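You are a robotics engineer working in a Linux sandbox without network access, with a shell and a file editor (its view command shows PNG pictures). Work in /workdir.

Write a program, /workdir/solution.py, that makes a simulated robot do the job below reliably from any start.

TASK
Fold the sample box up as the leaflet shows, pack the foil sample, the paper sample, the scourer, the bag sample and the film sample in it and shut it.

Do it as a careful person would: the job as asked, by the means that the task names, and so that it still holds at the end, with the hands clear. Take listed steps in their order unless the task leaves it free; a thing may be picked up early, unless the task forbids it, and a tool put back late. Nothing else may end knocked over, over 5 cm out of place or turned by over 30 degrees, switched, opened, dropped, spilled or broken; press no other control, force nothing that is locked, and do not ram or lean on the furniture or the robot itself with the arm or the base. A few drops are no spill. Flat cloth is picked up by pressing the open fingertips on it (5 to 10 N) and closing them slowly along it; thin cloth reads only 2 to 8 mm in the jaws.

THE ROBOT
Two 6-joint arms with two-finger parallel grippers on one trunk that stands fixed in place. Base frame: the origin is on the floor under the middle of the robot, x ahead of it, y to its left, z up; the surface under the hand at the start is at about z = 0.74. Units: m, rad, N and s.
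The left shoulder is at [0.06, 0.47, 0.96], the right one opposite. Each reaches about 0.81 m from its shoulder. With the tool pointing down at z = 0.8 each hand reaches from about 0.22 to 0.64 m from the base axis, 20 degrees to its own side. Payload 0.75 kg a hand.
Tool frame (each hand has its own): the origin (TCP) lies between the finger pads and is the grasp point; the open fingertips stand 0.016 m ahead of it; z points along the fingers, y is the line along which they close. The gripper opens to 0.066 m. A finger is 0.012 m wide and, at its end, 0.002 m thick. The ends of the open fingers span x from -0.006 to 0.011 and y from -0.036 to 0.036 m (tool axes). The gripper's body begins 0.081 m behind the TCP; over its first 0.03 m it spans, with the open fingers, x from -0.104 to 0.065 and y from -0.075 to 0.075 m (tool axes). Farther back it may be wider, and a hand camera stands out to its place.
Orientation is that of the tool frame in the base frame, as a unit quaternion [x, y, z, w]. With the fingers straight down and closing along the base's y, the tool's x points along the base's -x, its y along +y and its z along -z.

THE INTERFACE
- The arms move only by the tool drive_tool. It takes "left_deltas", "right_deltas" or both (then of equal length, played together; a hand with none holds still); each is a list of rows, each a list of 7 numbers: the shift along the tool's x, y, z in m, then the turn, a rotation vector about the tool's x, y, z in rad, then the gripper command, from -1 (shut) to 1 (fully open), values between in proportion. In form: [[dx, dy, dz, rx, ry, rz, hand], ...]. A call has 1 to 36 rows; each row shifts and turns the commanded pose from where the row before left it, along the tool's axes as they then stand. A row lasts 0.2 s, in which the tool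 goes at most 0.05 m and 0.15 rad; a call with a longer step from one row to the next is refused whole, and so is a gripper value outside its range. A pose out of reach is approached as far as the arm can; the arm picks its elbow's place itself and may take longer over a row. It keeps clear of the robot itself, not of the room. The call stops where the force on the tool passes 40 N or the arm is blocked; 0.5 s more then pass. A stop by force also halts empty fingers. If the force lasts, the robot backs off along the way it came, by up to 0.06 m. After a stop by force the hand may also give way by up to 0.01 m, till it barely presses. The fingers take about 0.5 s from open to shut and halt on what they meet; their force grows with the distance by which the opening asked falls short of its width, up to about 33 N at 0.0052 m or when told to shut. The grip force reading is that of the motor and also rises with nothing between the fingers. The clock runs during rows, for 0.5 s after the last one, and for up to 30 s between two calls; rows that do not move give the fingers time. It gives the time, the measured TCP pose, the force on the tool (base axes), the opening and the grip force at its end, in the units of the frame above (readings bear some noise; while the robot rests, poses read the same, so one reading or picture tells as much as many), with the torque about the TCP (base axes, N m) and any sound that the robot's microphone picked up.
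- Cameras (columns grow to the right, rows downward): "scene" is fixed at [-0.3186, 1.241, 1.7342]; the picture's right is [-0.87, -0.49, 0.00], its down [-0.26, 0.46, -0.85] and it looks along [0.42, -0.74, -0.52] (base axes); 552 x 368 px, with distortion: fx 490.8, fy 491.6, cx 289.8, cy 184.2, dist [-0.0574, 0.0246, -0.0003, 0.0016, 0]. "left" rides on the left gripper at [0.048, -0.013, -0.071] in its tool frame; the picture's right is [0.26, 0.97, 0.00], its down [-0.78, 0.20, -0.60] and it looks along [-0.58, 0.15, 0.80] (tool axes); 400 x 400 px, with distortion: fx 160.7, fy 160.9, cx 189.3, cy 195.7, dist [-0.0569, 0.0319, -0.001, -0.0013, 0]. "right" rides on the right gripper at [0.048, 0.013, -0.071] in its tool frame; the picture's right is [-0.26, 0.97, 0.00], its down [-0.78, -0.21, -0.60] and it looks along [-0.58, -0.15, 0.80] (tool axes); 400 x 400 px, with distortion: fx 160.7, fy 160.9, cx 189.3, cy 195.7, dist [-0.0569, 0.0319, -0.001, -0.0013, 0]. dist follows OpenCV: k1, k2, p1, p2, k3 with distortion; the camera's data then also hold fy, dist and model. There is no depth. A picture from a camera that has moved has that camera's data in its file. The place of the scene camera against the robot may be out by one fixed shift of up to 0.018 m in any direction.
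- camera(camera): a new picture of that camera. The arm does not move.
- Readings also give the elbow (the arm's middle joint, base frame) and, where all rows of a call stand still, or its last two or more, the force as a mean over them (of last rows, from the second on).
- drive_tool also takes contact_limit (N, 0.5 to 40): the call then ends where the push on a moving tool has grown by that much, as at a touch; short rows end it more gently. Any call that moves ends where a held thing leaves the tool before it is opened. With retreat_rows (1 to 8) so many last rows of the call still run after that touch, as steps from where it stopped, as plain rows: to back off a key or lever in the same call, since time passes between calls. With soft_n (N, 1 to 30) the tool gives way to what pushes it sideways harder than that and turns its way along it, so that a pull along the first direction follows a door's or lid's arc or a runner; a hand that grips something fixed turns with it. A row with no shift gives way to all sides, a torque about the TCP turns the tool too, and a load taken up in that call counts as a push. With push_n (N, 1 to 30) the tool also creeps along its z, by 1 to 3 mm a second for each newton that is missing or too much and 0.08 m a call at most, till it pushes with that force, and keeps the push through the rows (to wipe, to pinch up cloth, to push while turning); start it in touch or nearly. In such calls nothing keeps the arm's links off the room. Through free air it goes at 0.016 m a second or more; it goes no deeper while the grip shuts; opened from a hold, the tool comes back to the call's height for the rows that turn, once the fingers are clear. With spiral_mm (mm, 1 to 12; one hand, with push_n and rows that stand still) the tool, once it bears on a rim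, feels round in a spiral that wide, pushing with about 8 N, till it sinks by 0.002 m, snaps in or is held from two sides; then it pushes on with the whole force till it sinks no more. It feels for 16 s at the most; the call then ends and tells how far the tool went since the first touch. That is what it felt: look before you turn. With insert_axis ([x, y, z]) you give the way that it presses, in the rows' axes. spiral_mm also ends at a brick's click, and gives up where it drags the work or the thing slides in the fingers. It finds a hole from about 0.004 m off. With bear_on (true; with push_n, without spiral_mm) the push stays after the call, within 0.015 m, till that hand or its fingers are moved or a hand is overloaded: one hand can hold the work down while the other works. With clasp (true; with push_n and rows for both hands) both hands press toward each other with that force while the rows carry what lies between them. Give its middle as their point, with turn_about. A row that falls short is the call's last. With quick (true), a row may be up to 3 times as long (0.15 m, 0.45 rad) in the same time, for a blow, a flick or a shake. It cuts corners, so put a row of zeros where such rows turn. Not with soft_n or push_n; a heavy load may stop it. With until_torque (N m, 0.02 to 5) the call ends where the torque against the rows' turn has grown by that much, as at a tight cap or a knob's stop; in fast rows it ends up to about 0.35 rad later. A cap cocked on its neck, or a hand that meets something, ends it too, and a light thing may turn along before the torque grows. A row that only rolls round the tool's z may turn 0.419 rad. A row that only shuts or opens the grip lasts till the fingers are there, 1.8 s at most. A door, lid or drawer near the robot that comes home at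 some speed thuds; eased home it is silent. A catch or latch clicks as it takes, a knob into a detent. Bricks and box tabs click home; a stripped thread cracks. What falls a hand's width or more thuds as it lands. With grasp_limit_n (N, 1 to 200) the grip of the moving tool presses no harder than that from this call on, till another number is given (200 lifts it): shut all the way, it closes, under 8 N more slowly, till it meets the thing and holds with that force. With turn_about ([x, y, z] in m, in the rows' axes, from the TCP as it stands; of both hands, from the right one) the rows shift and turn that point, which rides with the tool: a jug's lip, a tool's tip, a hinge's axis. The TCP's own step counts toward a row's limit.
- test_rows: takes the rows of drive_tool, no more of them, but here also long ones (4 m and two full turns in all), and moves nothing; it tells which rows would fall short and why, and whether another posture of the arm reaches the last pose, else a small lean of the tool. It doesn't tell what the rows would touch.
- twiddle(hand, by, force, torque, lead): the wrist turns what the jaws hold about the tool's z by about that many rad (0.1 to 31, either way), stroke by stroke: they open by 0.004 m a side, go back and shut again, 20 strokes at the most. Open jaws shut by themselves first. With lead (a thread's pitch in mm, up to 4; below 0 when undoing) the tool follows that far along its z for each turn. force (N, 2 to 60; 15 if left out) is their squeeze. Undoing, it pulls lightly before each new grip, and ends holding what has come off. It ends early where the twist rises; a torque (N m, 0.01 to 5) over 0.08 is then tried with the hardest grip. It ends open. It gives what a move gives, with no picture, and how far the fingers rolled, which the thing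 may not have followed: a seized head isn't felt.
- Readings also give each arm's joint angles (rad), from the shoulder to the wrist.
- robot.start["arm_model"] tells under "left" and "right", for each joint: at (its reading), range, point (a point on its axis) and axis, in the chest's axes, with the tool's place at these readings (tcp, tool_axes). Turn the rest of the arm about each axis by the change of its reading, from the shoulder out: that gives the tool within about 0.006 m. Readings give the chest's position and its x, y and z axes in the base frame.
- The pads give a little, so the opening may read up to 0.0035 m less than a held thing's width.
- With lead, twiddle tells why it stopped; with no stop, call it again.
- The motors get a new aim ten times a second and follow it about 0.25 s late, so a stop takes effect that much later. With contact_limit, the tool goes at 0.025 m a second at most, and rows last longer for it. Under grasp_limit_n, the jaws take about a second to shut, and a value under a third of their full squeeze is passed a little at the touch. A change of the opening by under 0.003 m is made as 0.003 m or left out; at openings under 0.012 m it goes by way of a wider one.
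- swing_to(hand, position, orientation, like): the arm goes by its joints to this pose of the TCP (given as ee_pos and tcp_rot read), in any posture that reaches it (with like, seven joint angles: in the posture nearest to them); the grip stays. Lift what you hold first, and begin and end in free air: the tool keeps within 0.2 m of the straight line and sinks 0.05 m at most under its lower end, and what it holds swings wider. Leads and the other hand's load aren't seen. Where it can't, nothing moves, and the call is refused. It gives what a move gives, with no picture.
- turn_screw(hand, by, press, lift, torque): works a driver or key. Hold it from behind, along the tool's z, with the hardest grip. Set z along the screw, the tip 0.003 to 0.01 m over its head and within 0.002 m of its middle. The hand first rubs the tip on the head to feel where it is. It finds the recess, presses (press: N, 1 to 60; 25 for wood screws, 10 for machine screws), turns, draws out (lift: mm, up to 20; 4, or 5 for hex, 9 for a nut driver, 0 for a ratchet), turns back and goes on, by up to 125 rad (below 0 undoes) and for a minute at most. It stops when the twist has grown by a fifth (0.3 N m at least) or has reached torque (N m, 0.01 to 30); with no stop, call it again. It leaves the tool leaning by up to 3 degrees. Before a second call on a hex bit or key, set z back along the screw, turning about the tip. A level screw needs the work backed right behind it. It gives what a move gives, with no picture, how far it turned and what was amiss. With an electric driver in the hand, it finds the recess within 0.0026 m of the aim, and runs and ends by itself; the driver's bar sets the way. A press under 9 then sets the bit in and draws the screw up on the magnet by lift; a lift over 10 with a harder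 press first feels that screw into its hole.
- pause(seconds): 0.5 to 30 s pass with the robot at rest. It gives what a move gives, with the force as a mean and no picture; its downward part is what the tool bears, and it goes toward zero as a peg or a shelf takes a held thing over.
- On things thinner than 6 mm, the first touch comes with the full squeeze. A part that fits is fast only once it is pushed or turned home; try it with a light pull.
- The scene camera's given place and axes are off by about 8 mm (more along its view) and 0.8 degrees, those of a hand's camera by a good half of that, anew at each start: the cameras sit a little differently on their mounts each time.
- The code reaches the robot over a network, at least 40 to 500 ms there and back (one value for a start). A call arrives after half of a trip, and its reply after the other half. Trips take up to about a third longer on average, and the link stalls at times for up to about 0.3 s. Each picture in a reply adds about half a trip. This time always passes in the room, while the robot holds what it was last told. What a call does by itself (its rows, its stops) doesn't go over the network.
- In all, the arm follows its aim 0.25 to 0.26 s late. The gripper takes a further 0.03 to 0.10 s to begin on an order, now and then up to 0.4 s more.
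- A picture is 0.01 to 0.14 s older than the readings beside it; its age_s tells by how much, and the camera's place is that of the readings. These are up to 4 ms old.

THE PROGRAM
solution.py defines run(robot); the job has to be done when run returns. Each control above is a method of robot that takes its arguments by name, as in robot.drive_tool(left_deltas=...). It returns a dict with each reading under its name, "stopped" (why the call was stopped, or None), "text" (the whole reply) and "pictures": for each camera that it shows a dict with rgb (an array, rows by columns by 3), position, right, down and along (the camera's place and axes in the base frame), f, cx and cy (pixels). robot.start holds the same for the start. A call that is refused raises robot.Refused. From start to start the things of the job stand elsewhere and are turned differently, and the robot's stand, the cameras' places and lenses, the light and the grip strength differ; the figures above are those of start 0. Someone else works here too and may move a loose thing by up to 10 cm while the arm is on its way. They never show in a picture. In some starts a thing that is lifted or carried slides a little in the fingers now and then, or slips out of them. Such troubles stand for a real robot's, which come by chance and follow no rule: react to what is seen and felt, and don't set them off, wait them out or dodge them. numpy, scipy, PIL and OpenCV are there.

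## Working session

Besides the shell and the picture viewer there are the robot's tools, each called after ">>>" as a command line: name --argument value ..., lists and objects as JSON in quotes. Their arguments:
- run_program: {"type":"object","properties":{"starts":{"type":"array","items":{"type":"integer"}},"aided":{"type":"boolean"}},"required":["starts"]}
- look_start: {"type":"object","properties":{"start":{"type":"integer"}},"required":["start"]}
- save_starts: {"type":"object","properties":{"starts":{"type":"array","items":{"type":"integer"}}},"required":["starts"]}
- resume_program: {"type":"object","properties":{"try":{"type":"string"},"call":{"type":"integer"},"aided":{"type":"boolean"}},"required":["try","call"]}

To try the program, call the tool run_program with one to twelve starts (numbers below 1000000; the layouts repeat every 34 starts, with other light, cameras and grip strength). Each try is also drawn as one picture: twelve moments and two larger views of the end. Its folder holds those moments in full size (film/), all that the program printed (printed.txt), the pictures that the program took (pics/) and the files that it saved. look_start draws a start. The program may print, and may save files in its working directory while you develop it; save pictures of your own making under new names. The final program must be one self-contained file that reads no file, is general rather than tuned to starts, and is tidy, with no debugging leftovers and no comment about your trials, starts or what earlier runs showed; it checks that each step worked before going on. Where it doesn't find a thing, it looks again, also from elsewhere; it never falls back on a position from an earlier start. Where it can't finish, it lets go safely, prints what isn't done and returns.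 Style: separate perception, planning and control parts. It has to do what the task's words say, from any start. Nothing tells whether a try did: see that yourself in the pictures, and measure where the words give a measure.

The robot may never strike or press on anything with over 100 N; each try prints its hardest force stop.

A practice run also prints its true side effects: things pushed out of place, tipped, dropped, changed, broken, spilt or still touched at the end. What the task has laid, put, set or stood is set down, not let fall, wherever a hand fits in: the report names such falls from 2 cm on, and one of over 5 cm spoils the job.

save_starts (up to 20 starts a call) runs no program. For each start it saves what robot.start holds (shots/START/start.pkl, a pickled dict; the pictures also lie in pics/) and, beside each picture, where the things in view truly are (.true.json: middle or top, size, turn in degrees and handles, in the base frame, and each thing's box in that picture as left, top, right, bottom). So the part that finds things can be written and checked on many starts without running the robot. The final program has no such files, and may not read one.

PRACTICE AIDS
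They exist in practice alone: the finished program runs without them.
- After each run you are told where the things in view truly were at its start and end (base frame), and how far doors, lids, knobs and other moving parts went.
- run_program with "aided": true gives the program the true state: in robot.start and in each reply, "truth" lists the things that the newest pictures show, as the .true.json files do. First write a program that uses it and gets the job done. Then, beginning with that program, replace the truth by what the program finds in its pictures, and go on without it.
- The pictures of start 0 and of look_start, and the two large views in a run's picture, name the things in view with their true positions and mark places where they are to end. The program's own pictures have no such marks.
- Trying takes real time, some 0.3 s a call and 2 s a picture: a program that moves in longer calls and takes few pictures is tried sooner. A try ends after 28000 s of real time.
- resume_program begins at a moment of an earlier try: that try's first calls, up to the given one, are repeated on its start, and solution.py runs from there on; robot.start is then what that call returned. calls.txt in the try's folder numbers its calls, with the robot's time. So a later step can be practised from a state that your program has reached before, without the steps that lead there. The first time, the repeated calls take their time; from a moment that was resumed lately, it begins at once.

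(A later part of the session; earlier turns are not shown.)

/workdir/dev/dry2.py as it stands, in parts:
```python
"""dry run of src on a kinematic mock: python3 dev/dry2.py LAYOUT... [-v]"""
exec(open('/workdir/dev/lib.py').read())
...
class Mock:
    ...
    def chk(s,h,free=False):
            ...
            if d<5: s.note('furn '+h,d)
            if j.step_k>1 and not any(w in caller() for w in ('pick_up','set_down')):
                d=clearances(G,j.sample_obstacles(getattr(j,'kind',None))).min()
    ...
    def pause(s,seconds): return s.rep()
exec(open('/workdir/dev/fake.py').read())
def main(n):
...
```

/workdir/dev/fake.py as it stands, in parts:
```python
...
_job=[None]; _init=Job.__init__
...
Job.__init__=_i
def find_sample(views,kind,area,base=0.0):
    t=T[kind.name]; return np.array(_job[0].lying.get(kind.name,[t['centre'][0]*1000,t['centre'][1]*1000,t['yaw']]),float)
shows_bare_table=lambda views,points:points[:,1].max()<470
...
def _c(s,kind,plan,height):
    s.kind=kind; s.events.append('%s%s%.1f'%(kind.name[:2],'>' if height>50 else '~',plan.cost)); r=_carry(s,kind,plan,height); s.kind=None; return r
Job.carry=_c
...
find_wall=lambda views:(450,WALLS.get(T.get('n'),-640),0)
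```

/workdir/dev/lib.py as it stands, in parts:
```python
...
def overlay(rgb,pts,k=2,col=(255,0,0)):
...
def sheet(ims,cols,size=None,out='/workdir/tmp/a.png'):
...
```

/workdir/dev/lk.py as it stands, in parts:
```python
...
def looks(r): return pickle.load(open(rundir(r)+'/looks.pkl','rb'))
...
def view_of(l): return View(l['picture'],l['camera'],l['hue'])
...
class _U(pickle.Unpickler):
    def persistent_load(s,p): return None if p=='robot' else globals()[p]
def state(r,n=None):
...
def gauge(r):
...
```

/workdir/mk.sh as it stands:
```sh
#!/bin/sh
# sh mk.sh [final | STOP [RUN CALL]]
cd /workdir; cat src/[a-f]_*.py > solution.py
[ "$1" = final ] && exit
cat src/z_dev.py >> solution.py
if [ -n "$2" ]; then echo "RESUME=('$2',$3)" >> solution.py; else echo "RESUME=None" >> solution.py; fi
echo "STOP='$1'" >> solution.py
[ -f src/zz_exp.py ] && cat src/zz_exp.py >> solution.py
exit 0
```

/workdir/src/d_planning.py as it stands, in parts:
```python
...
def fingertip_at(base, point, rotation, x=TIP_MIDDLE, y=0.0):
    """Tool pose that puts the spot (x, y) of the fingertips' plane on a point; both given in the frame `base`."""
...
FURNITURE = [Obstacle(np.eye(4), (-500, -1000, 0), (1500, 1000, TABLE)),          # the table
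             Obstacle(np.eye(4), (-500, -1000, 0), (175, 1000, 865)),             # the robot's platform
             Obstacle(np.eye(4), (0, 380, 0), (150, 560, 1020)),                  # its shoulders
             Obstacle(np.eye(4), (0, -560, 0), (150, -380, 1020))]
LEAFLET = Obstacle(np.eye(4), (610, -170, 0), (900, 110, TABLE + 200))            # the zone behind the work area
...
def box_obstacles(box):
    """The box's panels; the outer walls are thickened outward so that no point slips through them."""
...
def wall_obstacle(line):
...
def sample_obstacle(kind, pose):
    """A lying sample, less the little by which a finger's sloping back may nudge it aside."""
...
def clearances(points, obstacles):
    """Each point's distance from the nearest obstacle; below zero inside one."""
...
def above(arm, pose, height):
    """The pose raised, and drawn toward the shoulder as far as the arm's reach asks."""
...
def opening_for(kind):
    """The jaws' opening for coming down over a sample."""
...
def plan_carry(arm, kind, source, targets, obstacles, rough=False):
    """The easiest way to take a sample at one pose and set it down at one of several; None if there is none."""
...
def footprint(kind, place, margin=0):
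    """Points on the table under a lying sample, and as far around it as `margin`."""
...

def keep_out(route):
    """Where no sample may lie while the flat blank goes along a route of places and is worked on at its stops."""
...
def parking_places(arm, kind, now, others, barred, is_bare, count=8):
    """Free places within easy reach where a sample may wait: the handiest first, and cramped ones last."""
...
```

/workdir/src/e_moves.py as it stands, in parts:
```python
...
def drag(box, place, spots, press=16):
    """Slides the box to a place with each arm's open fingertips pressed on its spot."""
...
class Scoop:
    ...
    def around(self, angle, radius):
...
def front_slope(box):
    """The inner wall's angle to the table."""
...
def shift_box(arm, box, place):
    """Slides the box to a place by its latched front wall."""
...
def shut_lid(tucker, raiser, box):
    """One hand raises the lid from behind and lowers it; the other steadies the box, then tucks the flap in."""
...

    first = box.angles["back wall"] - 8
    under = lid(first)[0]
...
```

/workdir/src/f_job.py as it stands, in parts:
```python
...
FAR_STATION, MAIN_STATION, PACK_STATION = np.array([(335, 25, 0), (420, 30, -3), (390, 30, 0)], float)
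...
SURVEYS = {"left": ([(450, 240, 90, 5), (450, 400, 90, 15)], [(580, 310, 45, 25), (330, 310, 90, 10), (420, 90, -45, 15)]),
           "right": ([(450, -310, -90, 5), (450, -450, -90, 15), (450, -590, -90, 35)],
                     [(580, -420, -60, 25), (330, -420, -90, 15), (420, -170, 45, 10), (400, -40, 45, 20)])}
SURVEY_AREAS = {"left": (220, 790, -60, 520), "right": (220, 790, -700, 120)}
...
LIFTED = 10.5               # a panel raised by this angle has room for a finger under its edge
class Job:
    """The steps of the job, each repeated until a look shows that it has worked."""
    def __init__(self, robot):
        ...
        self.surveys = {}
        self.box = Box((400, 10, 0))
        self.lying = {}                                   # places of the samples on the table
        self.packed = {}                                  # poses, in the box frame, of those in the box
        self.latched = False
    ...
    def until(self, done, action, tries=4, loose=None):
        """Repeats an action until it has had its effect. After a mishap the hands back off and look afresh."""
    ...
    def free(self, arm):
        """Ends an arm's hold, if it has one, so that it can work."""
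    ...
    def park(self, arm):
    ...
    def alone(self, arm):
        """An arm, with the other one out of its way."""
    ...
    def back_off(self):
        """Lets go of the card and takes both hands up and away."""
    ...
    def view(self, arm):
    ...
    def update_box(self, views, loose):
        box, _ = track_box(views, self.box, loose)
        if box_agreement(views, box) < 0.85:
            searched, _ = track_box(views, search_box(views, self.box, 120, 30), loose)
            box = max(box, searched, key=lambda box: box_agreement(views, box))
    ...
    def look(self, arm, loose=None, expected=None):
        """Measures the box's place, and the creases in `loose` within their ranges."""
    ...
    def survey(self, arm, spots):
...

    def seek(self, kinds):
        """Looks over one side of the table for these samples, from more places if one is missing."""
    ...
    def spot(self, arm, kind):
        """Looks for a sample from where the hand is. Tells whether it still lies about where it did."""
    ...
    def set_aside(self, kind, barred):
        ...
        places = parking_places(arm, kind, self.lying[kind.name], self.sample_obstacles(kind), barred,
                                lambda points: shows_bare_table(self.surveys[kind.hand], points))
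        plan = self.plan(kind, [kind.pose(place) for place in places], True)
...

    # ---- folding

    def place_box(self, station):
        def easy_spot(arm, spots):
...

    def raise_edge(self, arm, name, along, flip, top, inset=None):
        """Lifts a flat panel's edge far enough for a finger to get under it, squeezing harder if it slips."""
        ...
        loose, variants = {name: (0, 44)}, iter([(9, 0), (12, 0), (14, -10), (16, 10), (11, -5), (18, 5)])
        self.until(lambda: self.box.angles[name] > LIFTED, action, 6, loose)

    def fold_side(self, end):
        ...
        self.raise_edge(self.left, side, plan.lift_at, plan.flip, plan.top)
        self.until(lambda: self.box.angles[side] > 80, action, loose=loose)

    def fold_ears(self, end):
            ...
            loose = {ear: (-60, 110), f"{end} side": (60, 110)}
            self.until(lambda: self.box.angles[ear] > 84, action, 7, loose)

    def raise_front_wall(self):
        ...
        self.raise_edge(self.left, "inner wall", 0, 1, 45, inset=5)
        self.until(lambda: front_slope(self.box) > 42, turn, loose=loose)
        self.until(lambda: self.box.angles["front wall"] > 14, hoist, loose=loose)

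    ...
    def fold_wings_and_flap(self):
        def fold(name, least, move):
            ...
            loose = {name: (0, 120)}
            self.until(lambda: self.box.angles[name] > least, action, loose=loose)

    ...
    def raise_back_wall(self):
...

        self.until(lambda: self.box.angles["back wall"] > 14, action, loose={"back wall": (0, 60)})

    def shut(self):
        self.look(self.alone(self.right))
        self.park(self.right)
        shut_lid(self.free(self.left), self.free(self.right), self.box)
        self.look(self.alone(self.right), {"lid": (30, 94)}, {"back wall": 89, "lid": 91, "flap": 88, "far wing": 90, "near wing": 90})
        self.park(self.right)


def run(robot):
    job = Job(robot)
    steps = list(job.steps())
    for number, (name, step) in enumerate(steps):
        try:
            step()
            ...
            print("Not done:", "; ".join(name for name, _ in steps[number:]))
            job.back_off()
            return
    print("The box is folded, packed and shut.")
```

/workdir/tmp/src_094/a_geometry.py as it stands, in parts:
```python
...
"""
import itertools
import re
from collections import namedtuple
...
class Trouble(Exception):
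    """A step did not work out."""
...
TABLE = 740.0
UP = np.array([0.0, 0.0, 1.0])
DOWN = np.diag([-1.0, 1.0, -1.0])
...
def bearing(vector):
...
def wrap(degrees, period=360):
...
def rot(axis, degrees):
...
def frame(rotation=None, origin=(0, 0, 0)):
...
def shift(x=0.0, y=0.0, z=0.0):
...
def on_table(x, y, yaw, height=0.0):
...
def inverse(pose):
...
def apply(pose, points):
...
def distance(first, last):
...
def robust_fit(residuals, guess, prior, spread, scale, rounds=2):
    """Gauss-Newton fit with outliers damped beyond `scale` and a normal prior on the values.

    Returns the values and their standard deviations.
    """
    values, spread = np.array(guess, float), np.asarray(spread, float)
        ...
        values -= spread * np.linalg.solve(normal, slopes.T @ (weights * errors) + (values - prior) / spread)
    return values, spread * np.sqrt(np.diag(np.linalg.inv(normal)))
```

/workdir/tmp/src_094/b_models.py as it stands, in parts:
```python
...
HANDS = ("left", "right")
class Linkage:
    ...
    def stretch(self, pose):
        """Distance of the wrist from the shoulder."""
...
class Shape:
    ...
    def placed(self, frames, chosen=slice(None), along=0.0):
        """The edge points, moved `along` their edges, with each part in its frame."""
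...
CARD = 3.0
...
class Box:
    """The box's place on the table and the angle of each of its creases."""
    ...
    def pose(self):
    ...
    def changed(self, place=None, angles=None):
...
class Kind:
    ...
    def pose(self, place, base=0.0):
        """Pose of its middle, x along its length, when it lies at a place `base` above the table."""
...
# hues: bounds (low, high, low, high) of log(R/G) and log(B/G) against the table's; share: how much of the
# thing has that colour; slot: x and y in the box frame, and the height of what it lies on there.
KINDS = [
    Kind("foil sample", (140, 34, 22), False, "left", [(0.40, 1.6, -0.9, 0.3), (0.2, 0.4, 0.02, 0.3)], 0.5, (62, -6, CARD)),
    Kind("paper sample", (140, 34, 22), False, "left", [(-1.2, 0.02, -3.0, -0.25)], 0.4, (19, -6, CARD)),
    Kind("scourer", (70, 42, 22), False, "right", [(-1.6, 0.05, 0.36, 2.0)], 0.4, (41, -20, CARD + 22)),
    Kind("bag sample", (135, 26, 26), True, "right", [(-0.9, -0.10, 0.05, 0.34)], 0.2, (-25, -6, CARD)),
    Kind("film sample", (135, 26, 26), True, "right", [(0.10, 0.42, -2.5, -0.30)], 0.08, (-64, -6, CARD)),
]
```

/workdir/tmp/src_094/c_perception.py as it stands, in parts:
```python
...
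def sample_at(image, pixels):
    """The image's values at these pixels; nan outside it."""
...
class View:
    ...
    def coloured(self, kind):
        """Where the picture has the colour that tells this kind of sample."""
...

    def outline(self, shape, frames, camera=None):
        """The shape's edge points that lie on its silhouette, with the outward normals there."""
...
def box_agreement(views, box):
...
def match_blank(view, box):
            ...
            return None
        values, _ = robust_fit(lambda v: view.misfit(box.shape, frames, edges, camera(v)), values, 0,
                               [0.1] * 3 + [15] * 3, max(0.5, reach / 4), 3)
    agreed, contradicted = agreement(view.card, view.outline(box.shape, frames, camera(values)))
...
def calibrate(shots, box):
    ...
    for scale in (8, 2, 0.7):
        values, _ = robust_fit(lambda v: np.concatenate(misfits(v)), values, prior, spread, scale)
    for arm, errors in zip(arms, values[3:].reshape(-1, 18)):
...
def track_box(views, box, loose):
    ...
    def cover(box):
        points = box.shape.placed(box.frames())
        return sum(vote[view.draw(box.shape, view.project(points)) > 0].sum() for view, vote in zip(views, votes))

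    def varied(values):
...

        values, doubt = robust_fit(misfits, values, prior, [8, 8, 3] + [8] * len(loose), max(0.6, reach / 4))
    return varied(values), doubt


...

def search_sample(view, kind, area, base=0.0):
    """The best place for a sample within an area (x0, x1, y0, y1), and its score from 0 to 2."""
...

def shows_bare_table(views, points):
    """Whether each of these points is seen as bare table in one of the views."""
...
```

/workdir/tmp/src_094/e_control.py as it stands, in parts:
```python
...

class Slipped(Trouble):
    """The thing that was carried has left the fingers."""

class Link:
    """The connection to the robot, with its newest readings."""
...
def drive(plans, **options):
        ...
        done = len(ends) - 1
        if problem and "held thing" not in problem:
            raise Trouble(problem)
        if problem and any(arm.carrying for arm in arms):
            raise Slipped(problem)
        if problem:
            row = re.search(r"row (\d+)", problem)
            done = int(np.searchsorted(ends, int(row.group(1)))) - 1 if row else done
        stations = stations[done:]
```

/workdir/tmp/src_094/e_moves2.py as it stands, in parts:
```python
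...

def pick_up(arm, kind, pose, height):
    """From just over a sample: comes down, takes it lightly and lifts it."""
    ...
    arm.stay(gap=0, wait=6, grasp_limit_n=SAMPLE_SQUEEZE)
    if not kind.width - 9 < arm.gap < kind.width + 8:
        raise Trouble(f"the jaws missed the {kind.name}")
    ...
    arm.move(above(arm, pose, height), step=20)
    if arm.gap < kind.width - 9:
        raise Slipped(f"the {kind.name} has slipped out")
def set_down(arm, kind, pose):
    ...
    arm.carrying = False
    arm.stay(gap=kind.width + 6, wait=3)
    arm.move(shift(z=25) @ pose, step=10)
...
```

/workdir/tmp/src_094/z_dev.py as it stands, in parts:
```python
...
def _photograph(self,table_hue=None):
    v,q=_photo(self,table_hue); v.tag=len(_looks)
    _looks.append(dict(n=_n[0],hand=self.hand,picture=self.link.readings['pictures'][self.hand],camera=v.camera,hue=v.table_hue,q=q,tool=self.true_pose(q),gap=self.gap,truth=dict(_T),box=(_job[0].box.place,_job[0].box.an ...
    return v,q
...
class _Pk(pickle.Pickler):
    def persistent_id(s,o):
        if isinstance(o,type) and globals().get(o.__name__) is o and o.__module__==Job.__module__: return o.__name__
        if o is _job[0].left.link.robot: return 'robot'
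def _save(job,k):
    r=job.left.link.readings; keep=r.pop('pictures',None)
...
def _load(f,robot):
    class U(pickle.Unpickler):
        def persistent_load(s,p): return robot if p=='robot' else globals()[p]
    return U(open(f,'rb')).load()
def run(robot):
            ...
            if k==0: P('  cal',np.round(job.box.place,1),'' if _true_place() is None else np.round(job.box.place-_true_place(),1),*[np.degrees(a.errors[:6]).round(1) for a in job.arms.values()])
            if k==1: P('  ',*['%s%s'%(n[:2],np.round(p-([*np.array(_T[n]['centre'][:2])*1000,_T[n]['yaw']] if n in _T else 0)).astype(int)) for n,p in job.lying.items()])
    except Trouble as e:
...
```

```bash
cd /workdir; python3 - <<'E'
def sub(f,a,b):
    s=open(f).read(); assert s.count(a)==1,(f,a,s.count(a)); open(f,'w').write(s.replace(a,b))
f='src/f_job.py'
s=open(f).read()
a=s.index('    def place_box(self, station):'); b=s.index('    def raise_edge(')
s=s[:a]+'''    def drag_box(self):
        def easy_spot(arm, ys):
            def cost(spot):
                poses = [fingertip_at(on_table(*place), (*spot, CARD), DOWN) for place in (self.box.place, self.station)]
                awkward = max(max(arm.stretch(pose) - 535, abs(pose[0, 3] - 385) - 95, 0) for pose in poses)
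                return awkward + (abs(spot[0]) - 2 * abs(spot[1])) / 20

            return min(itertools.product(range(-60, 61, 20), ys), key=cost)

        flat_to = 165 if front_slope(self.box) < 8 else 105 if self.box.angles["front wall"] < 5 else 45
        rows = {self.left: range(45, flat_to + 1, 15), self.right: range(-270, -179, 15)}
        drag(self.box, self.station, {self.free(arm): easy_spot(arm, ys) for arm, ys in rows.items()})

    def box_within(self, tolerance):
        return (np.abs(self.box.place - self.station) < tolerance).all()

    def place_box(self, station):
        def action():
            if self.latched:
                shift_box(self.alone(self.left), self.box, station)
            else:
                self.drag_box()
            self.box = self.box.changed(station)
            self.look(self.alone(self.left))

        self.station = station
        self.look(self.alone(self.left))
        self.until(lambda: self.box_within((10, 14, 4)), action, 6, {})

    def work(self, done, action, loose, tries=4):
        """Repeats a move on the box until it has had its effect, putting the box back first whenever it has strayed."""
        def placed_action():
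            if not self.box_within((15, 20, 6.5)):
                self.place_box(self.station)
            action()

        self.until(done, placed_action, tries, loose)

'''+s[b:]
open(f,'w').write(s)
sub(f,'self.until(lambda: self.box.angles[name] > LIFTED, action, 6, loose)','self.work(lambda: self.box.angles[name] > LIFTED, action, loose, 6)')
sub(f,'self.until(lambda: self.box.angles[side] > 80, action, loose=loose)','self.work(lambda: self.box.angles[side] > 80, action, loose)')
sub(f,'self.until(lambda: self.box.angles[ear] > 84, action, 7, loose)','self.work(lambda: self.box.angles[ear] > 84, action, loose, 7)')
sub(f,'self.until(lambda: front_slope(self.box) > 42, turn, loose=loose)','self.work(lambda: front_slope(self.box) > 42, turn, loose)')
sub(f,'self.until(lambda: self.box.angles["front wall"] > 14, hoist, loose=loose)','self.work(lambda: self.box.angles["front wall"] > 14, hoist, loose)')
sub(f,'self.until(lambda: self.box.angles[name] > least, action, loose=loose)','self.work(lambda: self.box.angles[name] > least, action, loose)')
sub(f,'self.until(lambda: self.box.angles["back wall"] > 14, action, loose={"back wall": (0, 60)})','self.work(lambda: self.box.angles["back wall"] > 14, action, {"back wall": (0, 60)})')
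sub(f,'''        self.box = Box((400, 10, 0))
''','''        self.box = Box((400, 10, 0))
        self.station = None                               # where the box is to be worked on
''')
E
cat > tmp/pv.py <<'E'
exec(open('/workdir/dev/lk.py').read())
ims=[]
for r in ('094_start34','094_start44','094_start55'):
    L=looks(r); off=gauge(r)
    for kind in KINDS:
        l=[l for l in L if l['step']=='pack the '+kind.name][-1]; v=view_of(l); box=Box(*l['box']); x,y,base=kind.slot
        c=apply(box.pose,[x,y,0]); area=c[[0,0,1,1]]+[-40,40,-40,40]
        s,p=search_sample(v,kind,area,base); p=fit_sample(v,kind,lambda p:kind.pose(p,base),p,[8,8,6])
        t=l['truth'][kind.name]; tp=np.array([*np.array(t['centre'][:2])*1000,t['yaw']])+off
        print(r[-2:],kind.name[:5],'%.2f'%s,'est-slot',np.round(p[:2]-c[:2]),'%.0f'%wrap(p[2]-box.place[2]-90,180),'est-true',np.round((p-tp)[:2]),'%.0f'%wrap(p[2]-tp[2],180),'z%.0f'%(t['centre'][2]*1000-740))
        if r!='094_start55': ims.append(overlay(l['picture']['rgb'],v.outline(kind.shape,kind.pose(p,base)[None]).pixels,k=2)[:560,130:690])
sheet(ims,5,300)
E
python3 tmp/pv.py
```

```text
34 foil  1.56 est-slot [ 3. -5.] -7 est-true [ 5. -4.] -6 z14
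34 paper 1.47 est-slot [-4. -3.] 2 est-true [-3. -4.] 1 z14
34 scour 1.54 est-slot [ -5. -29.] -73 est-true [ -4. -28.] -72 z36
34 bag s 1.32 est-slot [1. 4.] -3 est-true [1. 1.] -2 z16
34 film  1.55 est-slot [-35.   8.] 0 est-true [-32.  13.] 1 z16
44 foil  1.48 est-slot [ 9. 40.] -11 est-true [11. 36.] -11 z14
44 paper 1.41 est-slot [ 8. -8.] -15 est-true [10. -6.] -15 z14
44 scour 1.53 est-slot [  2. -30.] -74 est-true [  1. -32.] -73 z36
44 bag s 1.14 est-slot [5. 3.] 0 est-true [ 5. -0.] 1 z16
44 film  1.52 est-slot [-40. -25.] -1 est-true [-39. -29.] -1 z16
55 foil  1.64 est-slot [ 1. -3.] -0 est-true [-0. -2.] -0 z14
55 paper 1.54 est-slot [ 3. -8.] -4 est-true [ 4. -7.] -4 z14
55 scour 1.40 est-slot [  0. -32.] -76 est-true [  1. -31.] -76 z36
55 bag s 0.99 est-slot [  3. -14.] 1 est-true [  4. -14.] 1 z16
55 film  1.50 est-slot [-32. -39.] 11 est-true [-32. -37.] 11 z16
```

View /workdir/tmp/a.png

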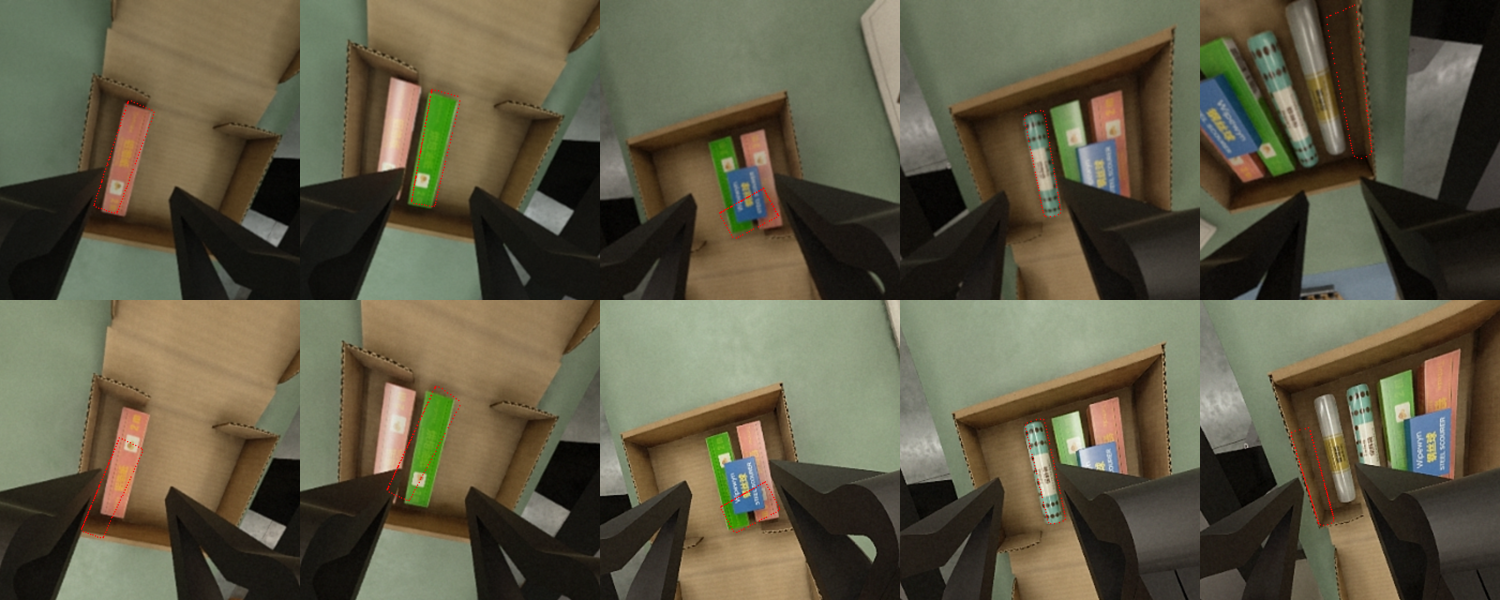

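```bash
cd /workdir; cat > tmp/pv2.py <<'E'
exec(open('/workdir/dev/lk.py').read())
import copy
def masked(v,hide=()):
    v=copy.copy(v); keep=np.isnan(v.card)
    cov=np.zeros_like(keep)
    for kind,pose in hide: cov|=v.draw(kind.shape,v.project(kind.shape.placed(pose[None])))>0
    v.other=np.where(cov,np.nan,np.where(keep,v.other,0*v.other)); c=v.coloured; v.coloured=lambda k:c(k)*keep*~cov
    return v
res={}
for r in ('094_start34','094_start44','094_start55','094_start37','094_start40','094_start47','090_start36','090_start42','090_start43','090_start39'):
    L=looks(r); off=gauge(r)
    for i,l in enumerate(L):
        if not l['step'].startswith(('pack','clear','find the s')) or l['gap']<50: continue
        for kind in KINDS:
            t=l['truth'].get(kind.name)
            if t is None or kind.hand!=l['hand'] or t['n']!=l['n']: continue
            tp=np.array([*np.array(t['centre'][:2])*1000,t['yaw']])+off
            if np.linalg.norm(l['tool'][:2,3]-tp[:2])>110 or abs(tp[1])<170: continue
            v=view_of(l); area=tp[[0,0,1,1]]+[-60,60,-60,60]; row=[]
            for w in (v,masked(v)):
                s,p=search_sample(w,kind,area); p=fit_sample(w,kind,kind.pose,p,[8,8,6]); d=rot('z',-tp[2])[:2,:2]@(p-tp)[:2]
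                row+=[s,abs(d[0]),abs(d[1]),abs(wrap(p[2]-tp[2],180))]
            res.setdefault(kind.name,[]).append(row)
for k,v in res.items():
    v=np.array(v); print(k,len(v),'med',np.median(v,0).round(1),'minscore',v[:,[0,4]].min(0),'max',v.max(0).round(0))
for r in ('094_start34','094_start44','094_start55'):
    L=looks(r); off=gauge(r); hide=[]
    for kind in KINDS:
        l=[l for l in L if l['step']=='pack the '+kind.name][-1]; box=Box(*l['box']); x,y,base=kind.slot; v=masked(view_of(l),hide if base<10 else [])
        c=apply(box.pose,[x,y,0]); area=c[[0,0,1,1]]+[-40,40,-40,40]
        s,p=search_sample(v,kind,area,base); p=fit_sample(v,kind,lambda p:kind.pose(p,base),p,[8,8,6])
        t=l['truth'][kind.name]; tp=np.array([*np.array(t['centre'][:2])*1000,t['yaw']])+off
        pose=box.pose@frame(rot('z',90),(x,y,base+kind.height/2)); hide.append((kind,pose))
        u=view_of(l); m=u.draw(kind.shape,u.project(kind.shape.placed(pose[None])))>0; m&=u.light>3.9
        print(r[-2:],kind.name[:5],'%.2f'%s,'est-true',np.round((p-tp)[:2]),'%.0f'%wrap(p[2]-tp[2],180),'| colour %.2f card %.2f'%(masked(u).coloured(kind)[m].mean()/kind.share,np.isfinite(u.card[m]).mean()))
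E
python3 tmp/pv2.py
```

```text
film sample 33 med [1.8 1.5 0.7 0.5 1.7 1.6 0.6 0.4] minscore [0. 0.] max [ 2. 76. 68. 67.  2. 77. 68. 63.]
scourer 17 med [1.9 1.4 2.1 0.1 1.9 1.7 1.6 0.3] minscore [1.74 1.67] max [ 2. 14.  5. 51.  2.  6.  6. 18.]
foil sample 24 med [1.9 1.1 0.4 0.3 1.8 1.  0.4 0.3] minscore [1.75 1.67] max [2. 6. 5. 1. 2. 7. 5. 1.]
paper sample 18 med [1.9 1.4 2.4 0.8 1.9 1.4 1.3 0.4] minscore [1.61 1.57] max [ 2. 17.  6.  4.  2. 28.  4.  2.]
bag sample 32 med [1.7 1.8 0.6 0.4 1.6 1.8 0.6 0.6] minscore [0.09 0.1 ] max [ 2. 60. 68. 40.  2. 66. 68. 41.]
34 foil  1.87 est-true [ 2. -4.] 1 | colour 1.77 card 0.09
34 paper 1.90 est-true [ 0. -2.] 2 | colour 2.33 card 0.04
34 scour 1.63 est-true [  2. -32.] 79 | colour 1.78 card 0.09
34 bag s 1.53 est-true [0. 2.] -3 | colour 0.98 card 0.39
34 film  1.51 est-true [-1.  4.] 1 | colour 1.06 card 0.27
44 foil  1.72 est-true [ 2. 12.] -0 | colour 1.51 card 0.20
44 paper 1.94 est-true [ 3. -2.] -1 | colour 2.31 card 0.04
44 scour 1.59 est-true [  2. -34.] -80 | colour 1.71 card 0.08
44 bag s 1.26 est-true [ 3. -3.] 3 | colour 0.78 card 0.50
44 film  1.62 est-true [ 1. -2.] 0 | colour 1.83 card 0.28
55 foil  1.83 est-true [ 0. -3.] 0 | colour 1.61 card 0.14
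55 paper 1.95 est-true [ 2. -2.] 0 | colour 2.28 card 0.06
55 scour 1.54 est-true [  2. -24.] 78 | colour 1.53 card 0.09
55 bag s 1.26 est-true [ 1. -3.] 3 | colour 0.80 card 0.49
55 film  1.60 est-true [ 0. -2.] -0 | colour 1.87 card 0.29
```

```bash
cd /workdir; python3 - <<'E'
def sub(f,a,b):
    s=open(f).read(); assert s.count(a)==1,(f,a,s.count(a)); open(f,'w').write(s.replace(a,b))
def cut(f,a,b,new):
    s=open(f).read(); i=s.index(a); j=s.index(b,i); open(f,'w').write(s[:i]+new+s[j:])
f='src/c_perception.py'
sub(f,'''    def outline(self, shape, frames, camera=None):''','''    def covers(self, shape, frames):
        """Where the picture would show a shape with its parts in these frames."""
        return self.draw(shape, self.project(shape.placed(frames))) > 0

    def outline(self, shape, frames, camera=None):''')
sub(f,'''        points = box.shape.placed(box.frames())
        return sum(vote[view.draw(box.shape, view.project(points)) > 0].sum() for view, vote in zip(views, votes))
''','''        return sum(vote[view.covers(box.shape, box.frames())].sum() for view, vote in zip(views, votes))
''')
sub(f,'''        values, doubt = robust_fit(misfits, values, prior, [8, 8, 3] + [8] * len(loose), max(0.6, reach / 4))
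    return varied(values), doubt
''','''        values = robust_fit(misfits, values, prior, [8, 8, 3] + [8] * len(loose), max(0.6, reach / 4))
    return varied(values)
''')
cut(f,'def search_sample(','def shows_bare_table','''class Clues:
    """Where a view shows something foreign, and where one kind's colour, apart from the box and what it holds."""

    def __init__(self, view, kind, box, packed):
        self.view, self.kind = view, kind
        known = view.covers(box.shape, box.frames()) & (view.card > 0.5)
        self.colour = view.coloured(kind) * ~known
        for other, pose in packed.items():
            known |= view.covers(other.shape, (box.pose @ pose)[None]) & (self.colour == 0)
        self.foreign = np.where(known, 0, view.other)

    def show(self, pose):
        """Whether the sample is seen at this pose."""
        seen = self.view.covers(self.kind.shape, pose[None]) & np.isfinite(self.foreign)
        return self.colour[seen].sum() > 0.4 * self.kind.share * seen.sum()

    def search(self, area, base):
        """The best place for the sample within an area (x0, x1, y0, y1), and its score from 0 to 2."""
        kind, cell, rim = self.kind, 4, 100
        xs, ys = np.arange(area[0] - rim, area[1] + rim, cell), np.arange(area[2] - rim, area[3] + rim, cell)
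        pixels = self.view.project(np.stack(np.meshgrid(xs, ys, TABLE + base + 0.6 * kind.height, indexing="ij"), -1)[:, :, 0])
        foreign, colour = (np.nan_to_num(sample_at(image, pixels)) for image in (self.foreign, self.colour))
        offsets, inside = np.moveaxis(np.mgrid[-96:97:cell, -96:97:cell], 0, -1), np.s_[rim // cell:-rim // cell]
        best = (-1.0, None)
        for yaw in range(0, 180, 6):
            beyond = (np.abs(offsets @ rot("z", yaw)[:2, :2]) - kind.size[:2] / 2).max(2)
            body, ring = (mask / mask.sum() for mask in (beyond < 0, (beyond > 6) & (beyond < 20)))
            score = cv2.filter2D(foreign, -1, body - ring) + np.minimum(cv2.filter2D(colour, -1, body) / kind.share, 1)
            i, j = np.unravel_index(score[inside, inside].argmax(), score[inside, inside].shape)
            if score[inside, inside][i, j] > best[0]:
                best = (float(score[inside, inside][i, j]), np.array([xs[inside][i], ys[inside][j], yaw], float))
        return best

    def refine(self, place, base):
        """Fits the sample's place to its outline."""
        def frames(place):
            return self.kind.pose(place, base)[None]

        shape, prior = self.kind.shape, place
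        for reach in (12, 8, 5, 4):
            edges = find_edges(self.foreign, self.view.outline(shape, frames(place)), reach)
            if len(edges.chosen) >= 8:
                place = robust_fit(lambda v: self.view.misfit(shape, frames(v), edges), place, prior, [8, 8, 6], reach / 4)
        return place


def find_sample(clues, area, base=0.0):
    """The place (x, y, yaw) of a sample within an area, from the view that shows it best; None if none does."""
    (score, place), best = max(((one.search(area, base), one) for one in clues), key=lambda hit: hit[0][0])
    return best.refine(place, base) if score > 1.3 else None


''')
sub(f,'''        values, _ = robust_fit(lambda v: view.misfit(box.shape, frames, edges, camera(v)), values, 0,
                               [0.1] * 3 + [15] * 3, max(0.5, reach / 4), 3)''','''        values = robust_fit(lambda v: view.misfit(box.shape, frames, edges, camera(v)), values, 0,
                            [0.1] * 3 + [15] * 3, max(0.5, reach / 4), 3)''')
sub(f,'values, _ = robust_fit(lambda v: np.concatenate','values = robust_fit(lambda v: np.concatenate')
f='src/a_geometry.py'
sub(f,'''    """Gauss-Newton fit with outliers damped beyond `scale` and a normal prior on the values.

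    Returns the values and their standard deviations.
    """''','''    """Gauss-Newton fit with outliers damped beyond `scale` and a normal prior on the values."""''')
sub(f,'    return values, spread * np.sqrt(np.diag(np.linalg.inv(normal)))','    return values')
f='src/b_models.py'
sub(f,'''# thing has that colour; slot: x and y in the box frame, and the height of what it lies on there.''','''# thing has that colour; slot: its x and y in the box frame (the scourer's is on top of the two cartons).''')
s=open(f).read().replace(', CARD)),\n    Kind',')),\n    Kind').replace(', CARD + 22)),',')),').replace('(-64, -6, CARD)','(-64, -6)'); open(f,'w').write(s)
f='src/d_planning.py'
sub(f,'''def keep_out(route):''','''def resting_pose(kind, place, obstacles):
    """A sample's pose when it lies at a place, on the table or on the more or less level ones among the obstacles."""
    level, heights = [obstacle for obstacle in obstacles if obstacle.pose[2, 2] > 0.9], np.arange(70) + 0.9
    tops = [max(heights[clearances(point + heights[:, None] * UP, level) <= 0], default=0) for point in footprint(kind, place)]
    return kind.pose(place, np.percentile(tops, 70))


def lies_inside(kind, pose, box):
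    """Whether a sample at this pose is within the walls and under the lid's level."""
    return (np.abs(apply(inverse(box.pose) @ pose, kind.shape.points)) < (112, 90, 54)).all()


def keep_out(route):''')
f='src/f_job.py'
sub(f,'''        box, _ = track_box(views, self.box, loose)
        if box_agreement(views, box) < 0.85:
            searched, _ = track_box(''','''        box = track_box(views, self.box, loose)
        if box_agreement(views, box) < 0.85:
            searched = track_box(''')
cut(f,'    def seek(self, kinds):','    # ---- folding','''    def find(self, views, kind, area):
        """A sample's place within an area, where it may also lie on or in the box; None if the views don't show it."""
        clues = [Clues(view, kind, self.box, self.packed) for view in views]
        place = find_sample(clues, area)
        base = 0 if place is None else self.resting(kind, place)[2, 3] - kind.pose(place)[2, 3]
        return find_sample(clues, around(place, 70), base) if base else place

    def seek(self, kinds):
        """Looks over one side of the table for these samples, from more places if one is missing."""
        arm, views = self.alone(self.arms[kinds[0].hand]), []
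        for spots in SURVEYS[arm.hand]:
            views += self.survey(arm, spots)
            if arm is self.right:
                arm.barriers = [LEAFLET, wall_obstacle(find_wall(views))]
            found = {kind: self.find(views, kind, SURVEY_AREAS[arm.hand]) for kind in kinds}
            if all(place is not None for place in found.values()):
                self.surveys[arm.hand] = views
                self.lying.update(found)
                return
        raise Trouble("cannot find the " + " or the ".join(kind.name for kind in kinds if found[kind] is None))

    def find_samples(self):
        for hand in reversed(HANDS):
            kinds = [kind for kind in KINDS if kind.hand == hand]
            self.until(lambda: kinds[0] in self.lying, lambda: self.seek(kinds), 2)

    def spot(self, arm, kind):
        """Looks for a sample from where the hand is. Tells whether it still lies about where it did."""
        known = self.lying[kind]
        place = self.find([self.view(arm)], kind, around(known, 120))
        if place is None:
            self.seek([kind])
            return False
        place[2] = known[2] + wrap(place[2] - known[2], 180)
        self.lying[kind] = place
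        return np.linalg.norm(place[:2] - known[:2]) < 15 and abs(place[2] - known[2]) < 12

    # ---- carrying samples

    def packed_obstacles(self):
        return [sample_obstacle(kind, self.box.pose @ pose) for kind, pose in self.packed.items()]

    def sample_obstacles(self, without):
        lying = [sample_obstacle(kind, kind.pose(place)) for kind, place in self.lying.items() if kind is not without]
        return lying + self.packed_obstacles()

    def resting(self, kind, place):
        return resting_pose(kind, place, box_obstacles(self.box) + self.packed_obstacles())

    def plan(self, kind, places, rough):
        arm, source = self.arms[kind.hand], self.resting(kind, self.lying[kind])
        obstacles = FURNITURE + arm.barriers + box_obstacles(self.box) + self.sample_obstacles(kind)
        return plan_carry(arm, kind, source, [self.resting(kind, place) for place in places], obstacles, rough)

    def carry(self, kind, plan, height):
        """Takes a sample to the plan's target. Tells whether it did; if the sample has moved, it doesn't."""
        arm = self.alone(self.arms[kind.hand])

        def take():
            return self.resting(kind, self.lying[kind]) @ plan.grip.take

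        arm.opening = opening_for(kind)
        arm.glide(above(arm, take(), 150))
        if not self.spot(arm, kind):
            return False
        arm.move(above(arm, take(), 42))
        if not self.spot(arm, kind):
            return False
        pick_up(arm, kind, take(), height)
        arm.glide(above(arm, plan.target @ plan.grip.held, height))
        set_down(arm, kind, plan.target @ plan.grip.held)
        self.lying[kind] = np.r_[plan.target[:2, 3], bearing(plan.target[:2, 0])]
        return True

    def set_aside(self, kind, barred):
        """Moves a sample to a free place within easy reach."""
        arm = self.arms[kind.hand]
        places = parking_places(arm, kind, self.lying[kind], self.sample_obstacles(kind), barred,
                                lambda points: shows_bare_table(self.surveys[kind.hand], points))
        plan = self.plan(kind, places, True)
        if plan is None:
            raise Trouble(f"there is no way to take the {kind.name}")
        if self.carry(kind, plan, 45):
            self.spot(arm, kind)

    def clear_space(self):
        barred = keep_out([self.box.place, FAR_STATION, MAIN_STATION])
        for kind in reversed(KINDS):
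            self.until(lambda: clearances(footprint(kind, self.lying[kind]), barred).min() > 0,
                       lambda: self.set_aside(kind, barred), 5)

    def pack(self, kind):
        def settle(pose):
            self.packed[kind] = inverse(self.box.pose) @ pose
            del self.lying[kind]

        def action():
            arm, source = self.alone(self.arms[kind.hand]), self.resting(kind, self.lying[kind])
            slot = apply(self.box.pose, (*kind.slot, 0))[:2]
            plan = self.plan(kind, [np.r_[slot, self.box.place[2] + turn] for turn in (90, -90)], False)
            if plan is None and lies_inside(kind, source, self.box):
                settle(source)
            elif plan is None:
                self.set_aside(kind, keep_out([self.box.place] * 2))
            elif self.carry(kind, plan, 95 if arm is self.left else 145):
                if Clues(self.view(arm), kind, self.box, self.packed).show(plan.target):
                    settle(plan.target)
                else:
                    self.seek([kind])

        self.until(lambda: kind in self.packed, action, 8, {"back wall": (0, 44)})

''')
cut(f,'    def shut(self):','def run(robot)','''    def shut(self):
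        def action():
            self.park(self.right)
            shut_lid(self.free(self.left), self.free(self.right), self.box)
            self.look(self.alone(self.right), loose, {"back wall": 89, "lid": 91, "flap": 88, "far wing": 90, "near wing": 90})

        loose = {"lid": (0, 94), "back wall": (10, 94)}
        self.look(self.alone(self.right))
        self.work(lambda: self.box.angles["back wall"] + self.box.angles["lid"] > 175, action, loose, 3)
        self.park(self.right)


''')
sub('src/c_perception.py','''def find_sample(clues, area, base=0.0):''','''def around(place, span):
    return place[[0, 0, 1, 1]] + [-span, span, -span, span]


def find_sample(clues, area, base=0.0):''')
sub('src/e_moves.py','first = box.angles["back wall"] - 8','first = min(box.angles["back wall"], 40) - 8')
sub('src/e_moves2.py','''    if not kind.width - 9 < arm.gap < kind.width + 8:''','''    if not kind.height - 8 < arm.gap < kind.width + 8:''')
sub('src/e_moves2.py','''    if arm.gap < kind.width - 9:''','''    if arm.gap < kind.height - 8:''')
f='src/z_dev.py'
sub(f,"(n[:2],np.round(p-([*np.array(_T[n]['centre'][:2])*1000,_T[n]['yaw']] if n in _T else 0)).astype(int)) for n,p in job.lying.items()]","(n[:2],np.round(p-([*np.array(_T[n]['centre'][:2])*1000,_T[n]['yaw']] if n in _T else 0)).astype(int)) for n,p in ((k.name,p) for k,p in job.lying.items())]")
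sub(f,"lying=dict(_job[0].lying)","lying={k.name:p for k,p in _job[0].lying.items()}")
sub(f,"        if o is _job[0].left.link.robot: return 'robot'","        if o is _job[0].left.link.robot: return 'robot'\n        if isinstance(o,Kind): return KINDS.index(o)")
sub(f,"return robot if p=='robot' else globals()[p]","return robot if p=='robot' else KINDS[p] if isinstance(p,int) else globals()[p]")
sub('dev/lk.py',"return None if p=='robot' else globals()[p]","return None if p=='robot' else KINDS[p] if isinstance(p,int) else globals()[p]")
cut('dev/fake.py','def find_sample(','shows_bare_table','''def _find(s,views,kind,area):
    t=T[kind.name]; return np.array(s.lying.get(kind,[t['centre'][0]*1000,t['centre'][1]*1000,t['yaw']]),float)
Job.find=_find
class Clues:
    def __init__(s,*a): pass
    def show(s,p): return True
''')
E
grep -n "Kind(" src/b_models.py; grep -n "def __init__(self, name" -A3 src/b_models.py | head -5
cat > tmp/pv3.py <<'E'
exec(open('/workdir/dev/lk.py').read())
for r in ('094_start34','094_start44','094_start55'):
    L=looks(r); off=gauge(r); job=Job.__new__(Job); job.packed={}
    for kind in KINDS:
        ls=[l for l in L if l['step']=='pack the '+kind.name]; l=ls[-1]; job.box=box=Box(*l['box']); v=view_of(l)
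        t0=time.time(); slot=apply(box.pose,(*kind.slot,0))[:2]; pose=job.resting(kind,np.r_[slot,box.place[2]+90]); t1=time.time()-t0
        t=l['truth'][kind.name]; tp=np.array([*np.array(t['centre'][:2])*1000,t['yaw']])+off
        p=job.find([v],kind,SURVEY_AREAS[kind.hand]); c=Clues(v,kind,box,job.packed)
        nxt=[k for k in KINDS[KINDS.index(kind)+1:]]
        hp={**job.packed,kind:inverse(box.pose)@pose}
        neg=[(Clues(v,k,box,hp).show(k.pose(np.r_[apply(box.pose,(*k.slot,0))[:2],90],3 if k.name!='scourer' else 25)),'%.1f'%Clues(v,k,box,hp).search(around(box.place,130),0)[0]) for k in nxt]
        print(r[-2:],kind.name[:5],'base %.1f (%.2fs)'%(pose[2,3]-740-kind.height/2,t1),c.show(pose),None if p is None else (np.round((p-tp)[:2]),round(wrap(p[2]-tp[2],180))),lies_inside(kind,pose,box),*['%d/%s'%n for n in neg])
        job.packed=hp
E
python3 tmp/pv3.py
```

```text
207:    Kind("foil sample", (140, 34, 22), False, "left", [(0.40, 1.6, -0.9, 0.3), (0.2, 0.4, 0.02, 0.3)], 0.5, (62, -6)),
208:    Kind("paper sample", (140, 34, 22), False, "left", [(-1.2, 0.02, -3.0, -0.25)], 0.4, (19, -6)),
209:    Kind("scourer", (70, 42, 22), False, "right", [(-1.6, 0.05, 0.36, 2.0)], 0.4, (41, -20)),
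210:    Kind("bag sample", (135, 26, 26), True, "right", [(-0.9, -0.10, 0.05, 0.34)], 0.2, (-25, -6)),
211:    Kind("film sample", (135, 26, 26), True, "right", [(0.10, 0.42, -2.5, -0.30)], 0.08, (-64, -6)),
191:    def __init__(self, name, size, rolled, hand, hues, share, slot):
192-        self.name, self.hand, self.hues, self.share, self.slot = name, hand, hues, share, slot
193-        self.length, self.width, self.height = self.size = np.array(size, float)
194-        section = rectangle(-0.5, 0.5, -0.5, 0.5) if not rolled else polar(np.arange(0, 360, 30)).T / 2
34 foil  base 2.9 (0.00s) True (array([ 2., -9.]), 1) True 0/0.4 0/0.3 0/0.5 0/0.5
34 paper base 2.9 (0.01s) True (array([ 2., -2.]), 0) True 0/0.2 0/0.2 0/0.9
34 scour base 24.9 (0.01s) True (array([-1., -0.]), 1) True 0/0.3 0/0.4
34 bag s base 2.9 (0.01s) True (array([1., 2.]), -1) True 0/0.5
34 film  base 2.9 (0.01s) True (array([-1.,  3.]), 1) True
44 foil  base 2.9 (0.00s) True (array([ 1., 13.]), 0) True 0/0.3 0/0.4 0/0.3 0/0.3
44 paper base 2.9 (0.01s) True (array([ 3., -2.]), -1) True 0/0.1 0/0.1 0/0.6
44 scour base 24.9 (0.01s) True (array([ 0., -1.]), 1) True 0/0.5 0/0.5
44 bag s base 2.9 (0.01s) True (array([ 2., -3.]), 1) True 0/0.6
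44 film  base 2.9 (0.01s) True (array([ 1., -2.]), 0) True
55 foil  base 2.9 (0.00s) True (array([ 0., -3.]), 0) True 0/0.2 0/0.2 0/0.3 0/0.3
55 paper base 2.9 (0.01s) True (array([ 3., -2.]), 0) True 0/0.1 0/0.1 0/0.8
55 scour base 24.9 (0.01s) True (array([-1., -0.]), 1) True 0/0.6 0/0.6
55 bag s base 2.9 (0.01s) True (array([ 1., -3.]), 1) True 0/0.4
55 film  base 2.9 (0.01s) True (array([ 0., -2.]), 0) True
```

```bash
cd /workdir; python3 - <<'E'
def sub(f,a,b):
    s=open(f).read(); assert s.count(a)==1,(f,a,s.count(a)); open(f,'w').write(s.replace(a,b))
def cut(f,a,b,new):
    s=open(f).read(); i=s.index(a); j=s.index(b,i) if b else len(s); open(f,'w').write(s[:i]+new+s[j:])
cut('src/e_moves2.py','def pick_up(',None,'''def pick_up(arm, kind, pose):
    """From just over a sample: comes down, takes it lightly and lifts it off."""
    arm.correct()
    arm.descend(shift(z=22) @ pose, shift(z=8) @ pose, pose)
    arm.stay(gap=0, wait=6, grasp_limit_n=SAMPLE_SQUEEZE)
    if not kind.height - 8 < arm.gap < kind.width + 8:
        raise Trouble(f"the jaws missed the {kind.name}")
    arm.carrying = True
    arm.move(shift(z=12) @ pose, step=6)
    arm.relax()


def set_down(arm, kind, pose, height):
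    """Carries the sample to a pose at this height over the table, lowers it until it lies, and lets go."""
    def raised(pose):
        return above(arm, pose, TABLE + height - pose[2, 3])

    def check_grip():
        arm.carrying = arm.gap > kind.height - 8
        if not arm.carrying:
            raise Trouble(f"the {kind.name} has slipped out")

    arm.move(raised(arm.goal), step=20)
    check_grip()
    arm.glide(raised(pose))
    arm.move(shift(z=min(arm.goal[2, 3] - pose[2, 3], 72)) @ pose, step=20)
    arm.correct()
    arm.descend(shift(z=30) @ pose, shift(z=12) @ pose, shift(z=0.5) @ pose)
    check_grip()
    arm.carrying = False
    arm.stay(gap=arm.gap + 8, wait=3)
    arm.move(shift(z=25) @ pose, step=10)
    arm.relax()
    arm.move(shift(z=70) @ pose, above(arm, pose, 150))


''')
sub('src/e_moves2.py','arm.stay(gap=arm.gap + 8, wait=3)','arm.stay(gap=kind.width + 6, wait=3)')
f='src/e_control.py'
cut(f,'class Slipped(','class Link:','')
sub(f,'''        if problem and "held thing" not in problem:
            raise Trouble(problem)
        if problem and any(arm.carrying for arm in arms):
            raise Slipped(problem)
        if problem:
''','''        if problem and "held thing" not in problem:
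            raise Trouble(problem)
        if problem and arms[0].carrying:
            arms[0].carrying = False
            raise Trouble(problem)
        if problem:         # card that leaves the jaws is no harm: the move goes on
''')
f='src/f_job.py'
sub(f,'''        pick_up(arm, kind, take(), height)
        arm.glide(above(arm, plan.target @ plan.grip.held, height))
        set_down(arm, kind, plan.target @ plan.grip.held)
''','''        try:
            pick_up(arm, kind, take())
            set_down(arm, kind, plan.target @ plan.grip.held, height)
        finally:
            if arm.carrying:        # the way was barred: it goes back to where it lay
                arm.restart()
                set_down(arm, kind, take(), height)
''')
sub(f,'self.carry(kind, plan, 45)','self.carry(kind, plan, 70)')
sub(f,'95 if arm is self.left else 145','118 if arm is self.left else 168')
sub(f,'''            if plan is None and lies_inside(kind, source, self.box):''','''            if lies_inside(kind, source, self.box) and (plan is None or distance(source, plan.target) < 12):''')
sub(f,'''            job.back_off()
            return
''','''            with contextlib.suppress(Trouble):
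                job.back_off()
            return
''')
sub('src/a_geometry.py','import itertools\n','import contextlib\nimport itertools\n')
sub('dev/dry2.py',"('pick_up','set_down')","('pick_up','set_down','carry')")
sub('dev/fake.py',"'>' if height>50 else '~'","'>' if height>80 else '~'")
E
(timeout 570 python3 dev/dry2.py 0 2 9 14 16 21 22 26 27 28 | cut -c1-170)
```

```text
0 t930 calls 577 cpu 8 fo~0.0 fo>2.2 pa>0.8 sc>2.0 ba>1.2 fi>0.8
2 t979 calls 617 cpu 11 fi~0.3 ba~0.3 fo>2.2 pa~7.9 pa>0.8 sc>2.0 ba>1.2 fi>0.8
9 t1032 calls 638 cpu 12 fi~0.0 ba~0.8 fo~0.0 fo>2.2 pa~13.1 pa>0.8 sc>2.0 ba>1.2 fi>0.8
14 t957 calls 598 cpu 9 ba~0.8 fo~8.2 fo>2.2 pa>0.8 sc>2.0 ba>1.2 fi>0.8
16 t964 calls 599 cpu 7 fi~0.0 fo>2.2 pa~5.3 pa>0.8 sc>2.0 ba>1.2 fi>0.8
21 t962 calls 599 cpu 11 fi~0.0 ba~0.0 fo>2.4 pa>0.8 sc>2.0 ba>1.2 fi>0.8
22 t920 calls 577 cpu 8 fo~0.0 fo>2.2 pa>4.0 sc>2.0 ba>1.2 fi>0.8
26 t979 calls 618 cpu 10 ba~0.0 fo~0.0 fo>2.2 pa~7.1 pa>0.8 sc>2.2 ba>1.2 fi>0.8
27 t954 calls 597 cpu 8 fo~0.0 fo>2.2 pa~3.1 pa>0.8 sc>2.0 ba>1.2 fi>0.8
28 t955 calls 598 cpu 9 ba~0.7 pa~6.3 fo>2.2 pa>0.8 sc>2.0 ba>1.2 fi>0.8
fold up the far side | swing<box_views<look<placed_action | apart left 27 [0, 2, 9, 14] 10
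crease the lid's wings and | swing<box_views<look<placed_action | apart right 38 [0, 2, 9, 14] 10
```

```bash
cd /workdir; sed -i 's/return above(arm, pose, TABLE + height - pose\[2, 3\])/return above(arm, pose, max(20.0, TABLE + height - pose[2, 3]))/' src/e_moves2.py; sh mk.sh ''; python3 -c "exec(open('/workdir/solution.py').read())"; rm -f out.txt
```

```text
(no output)
```

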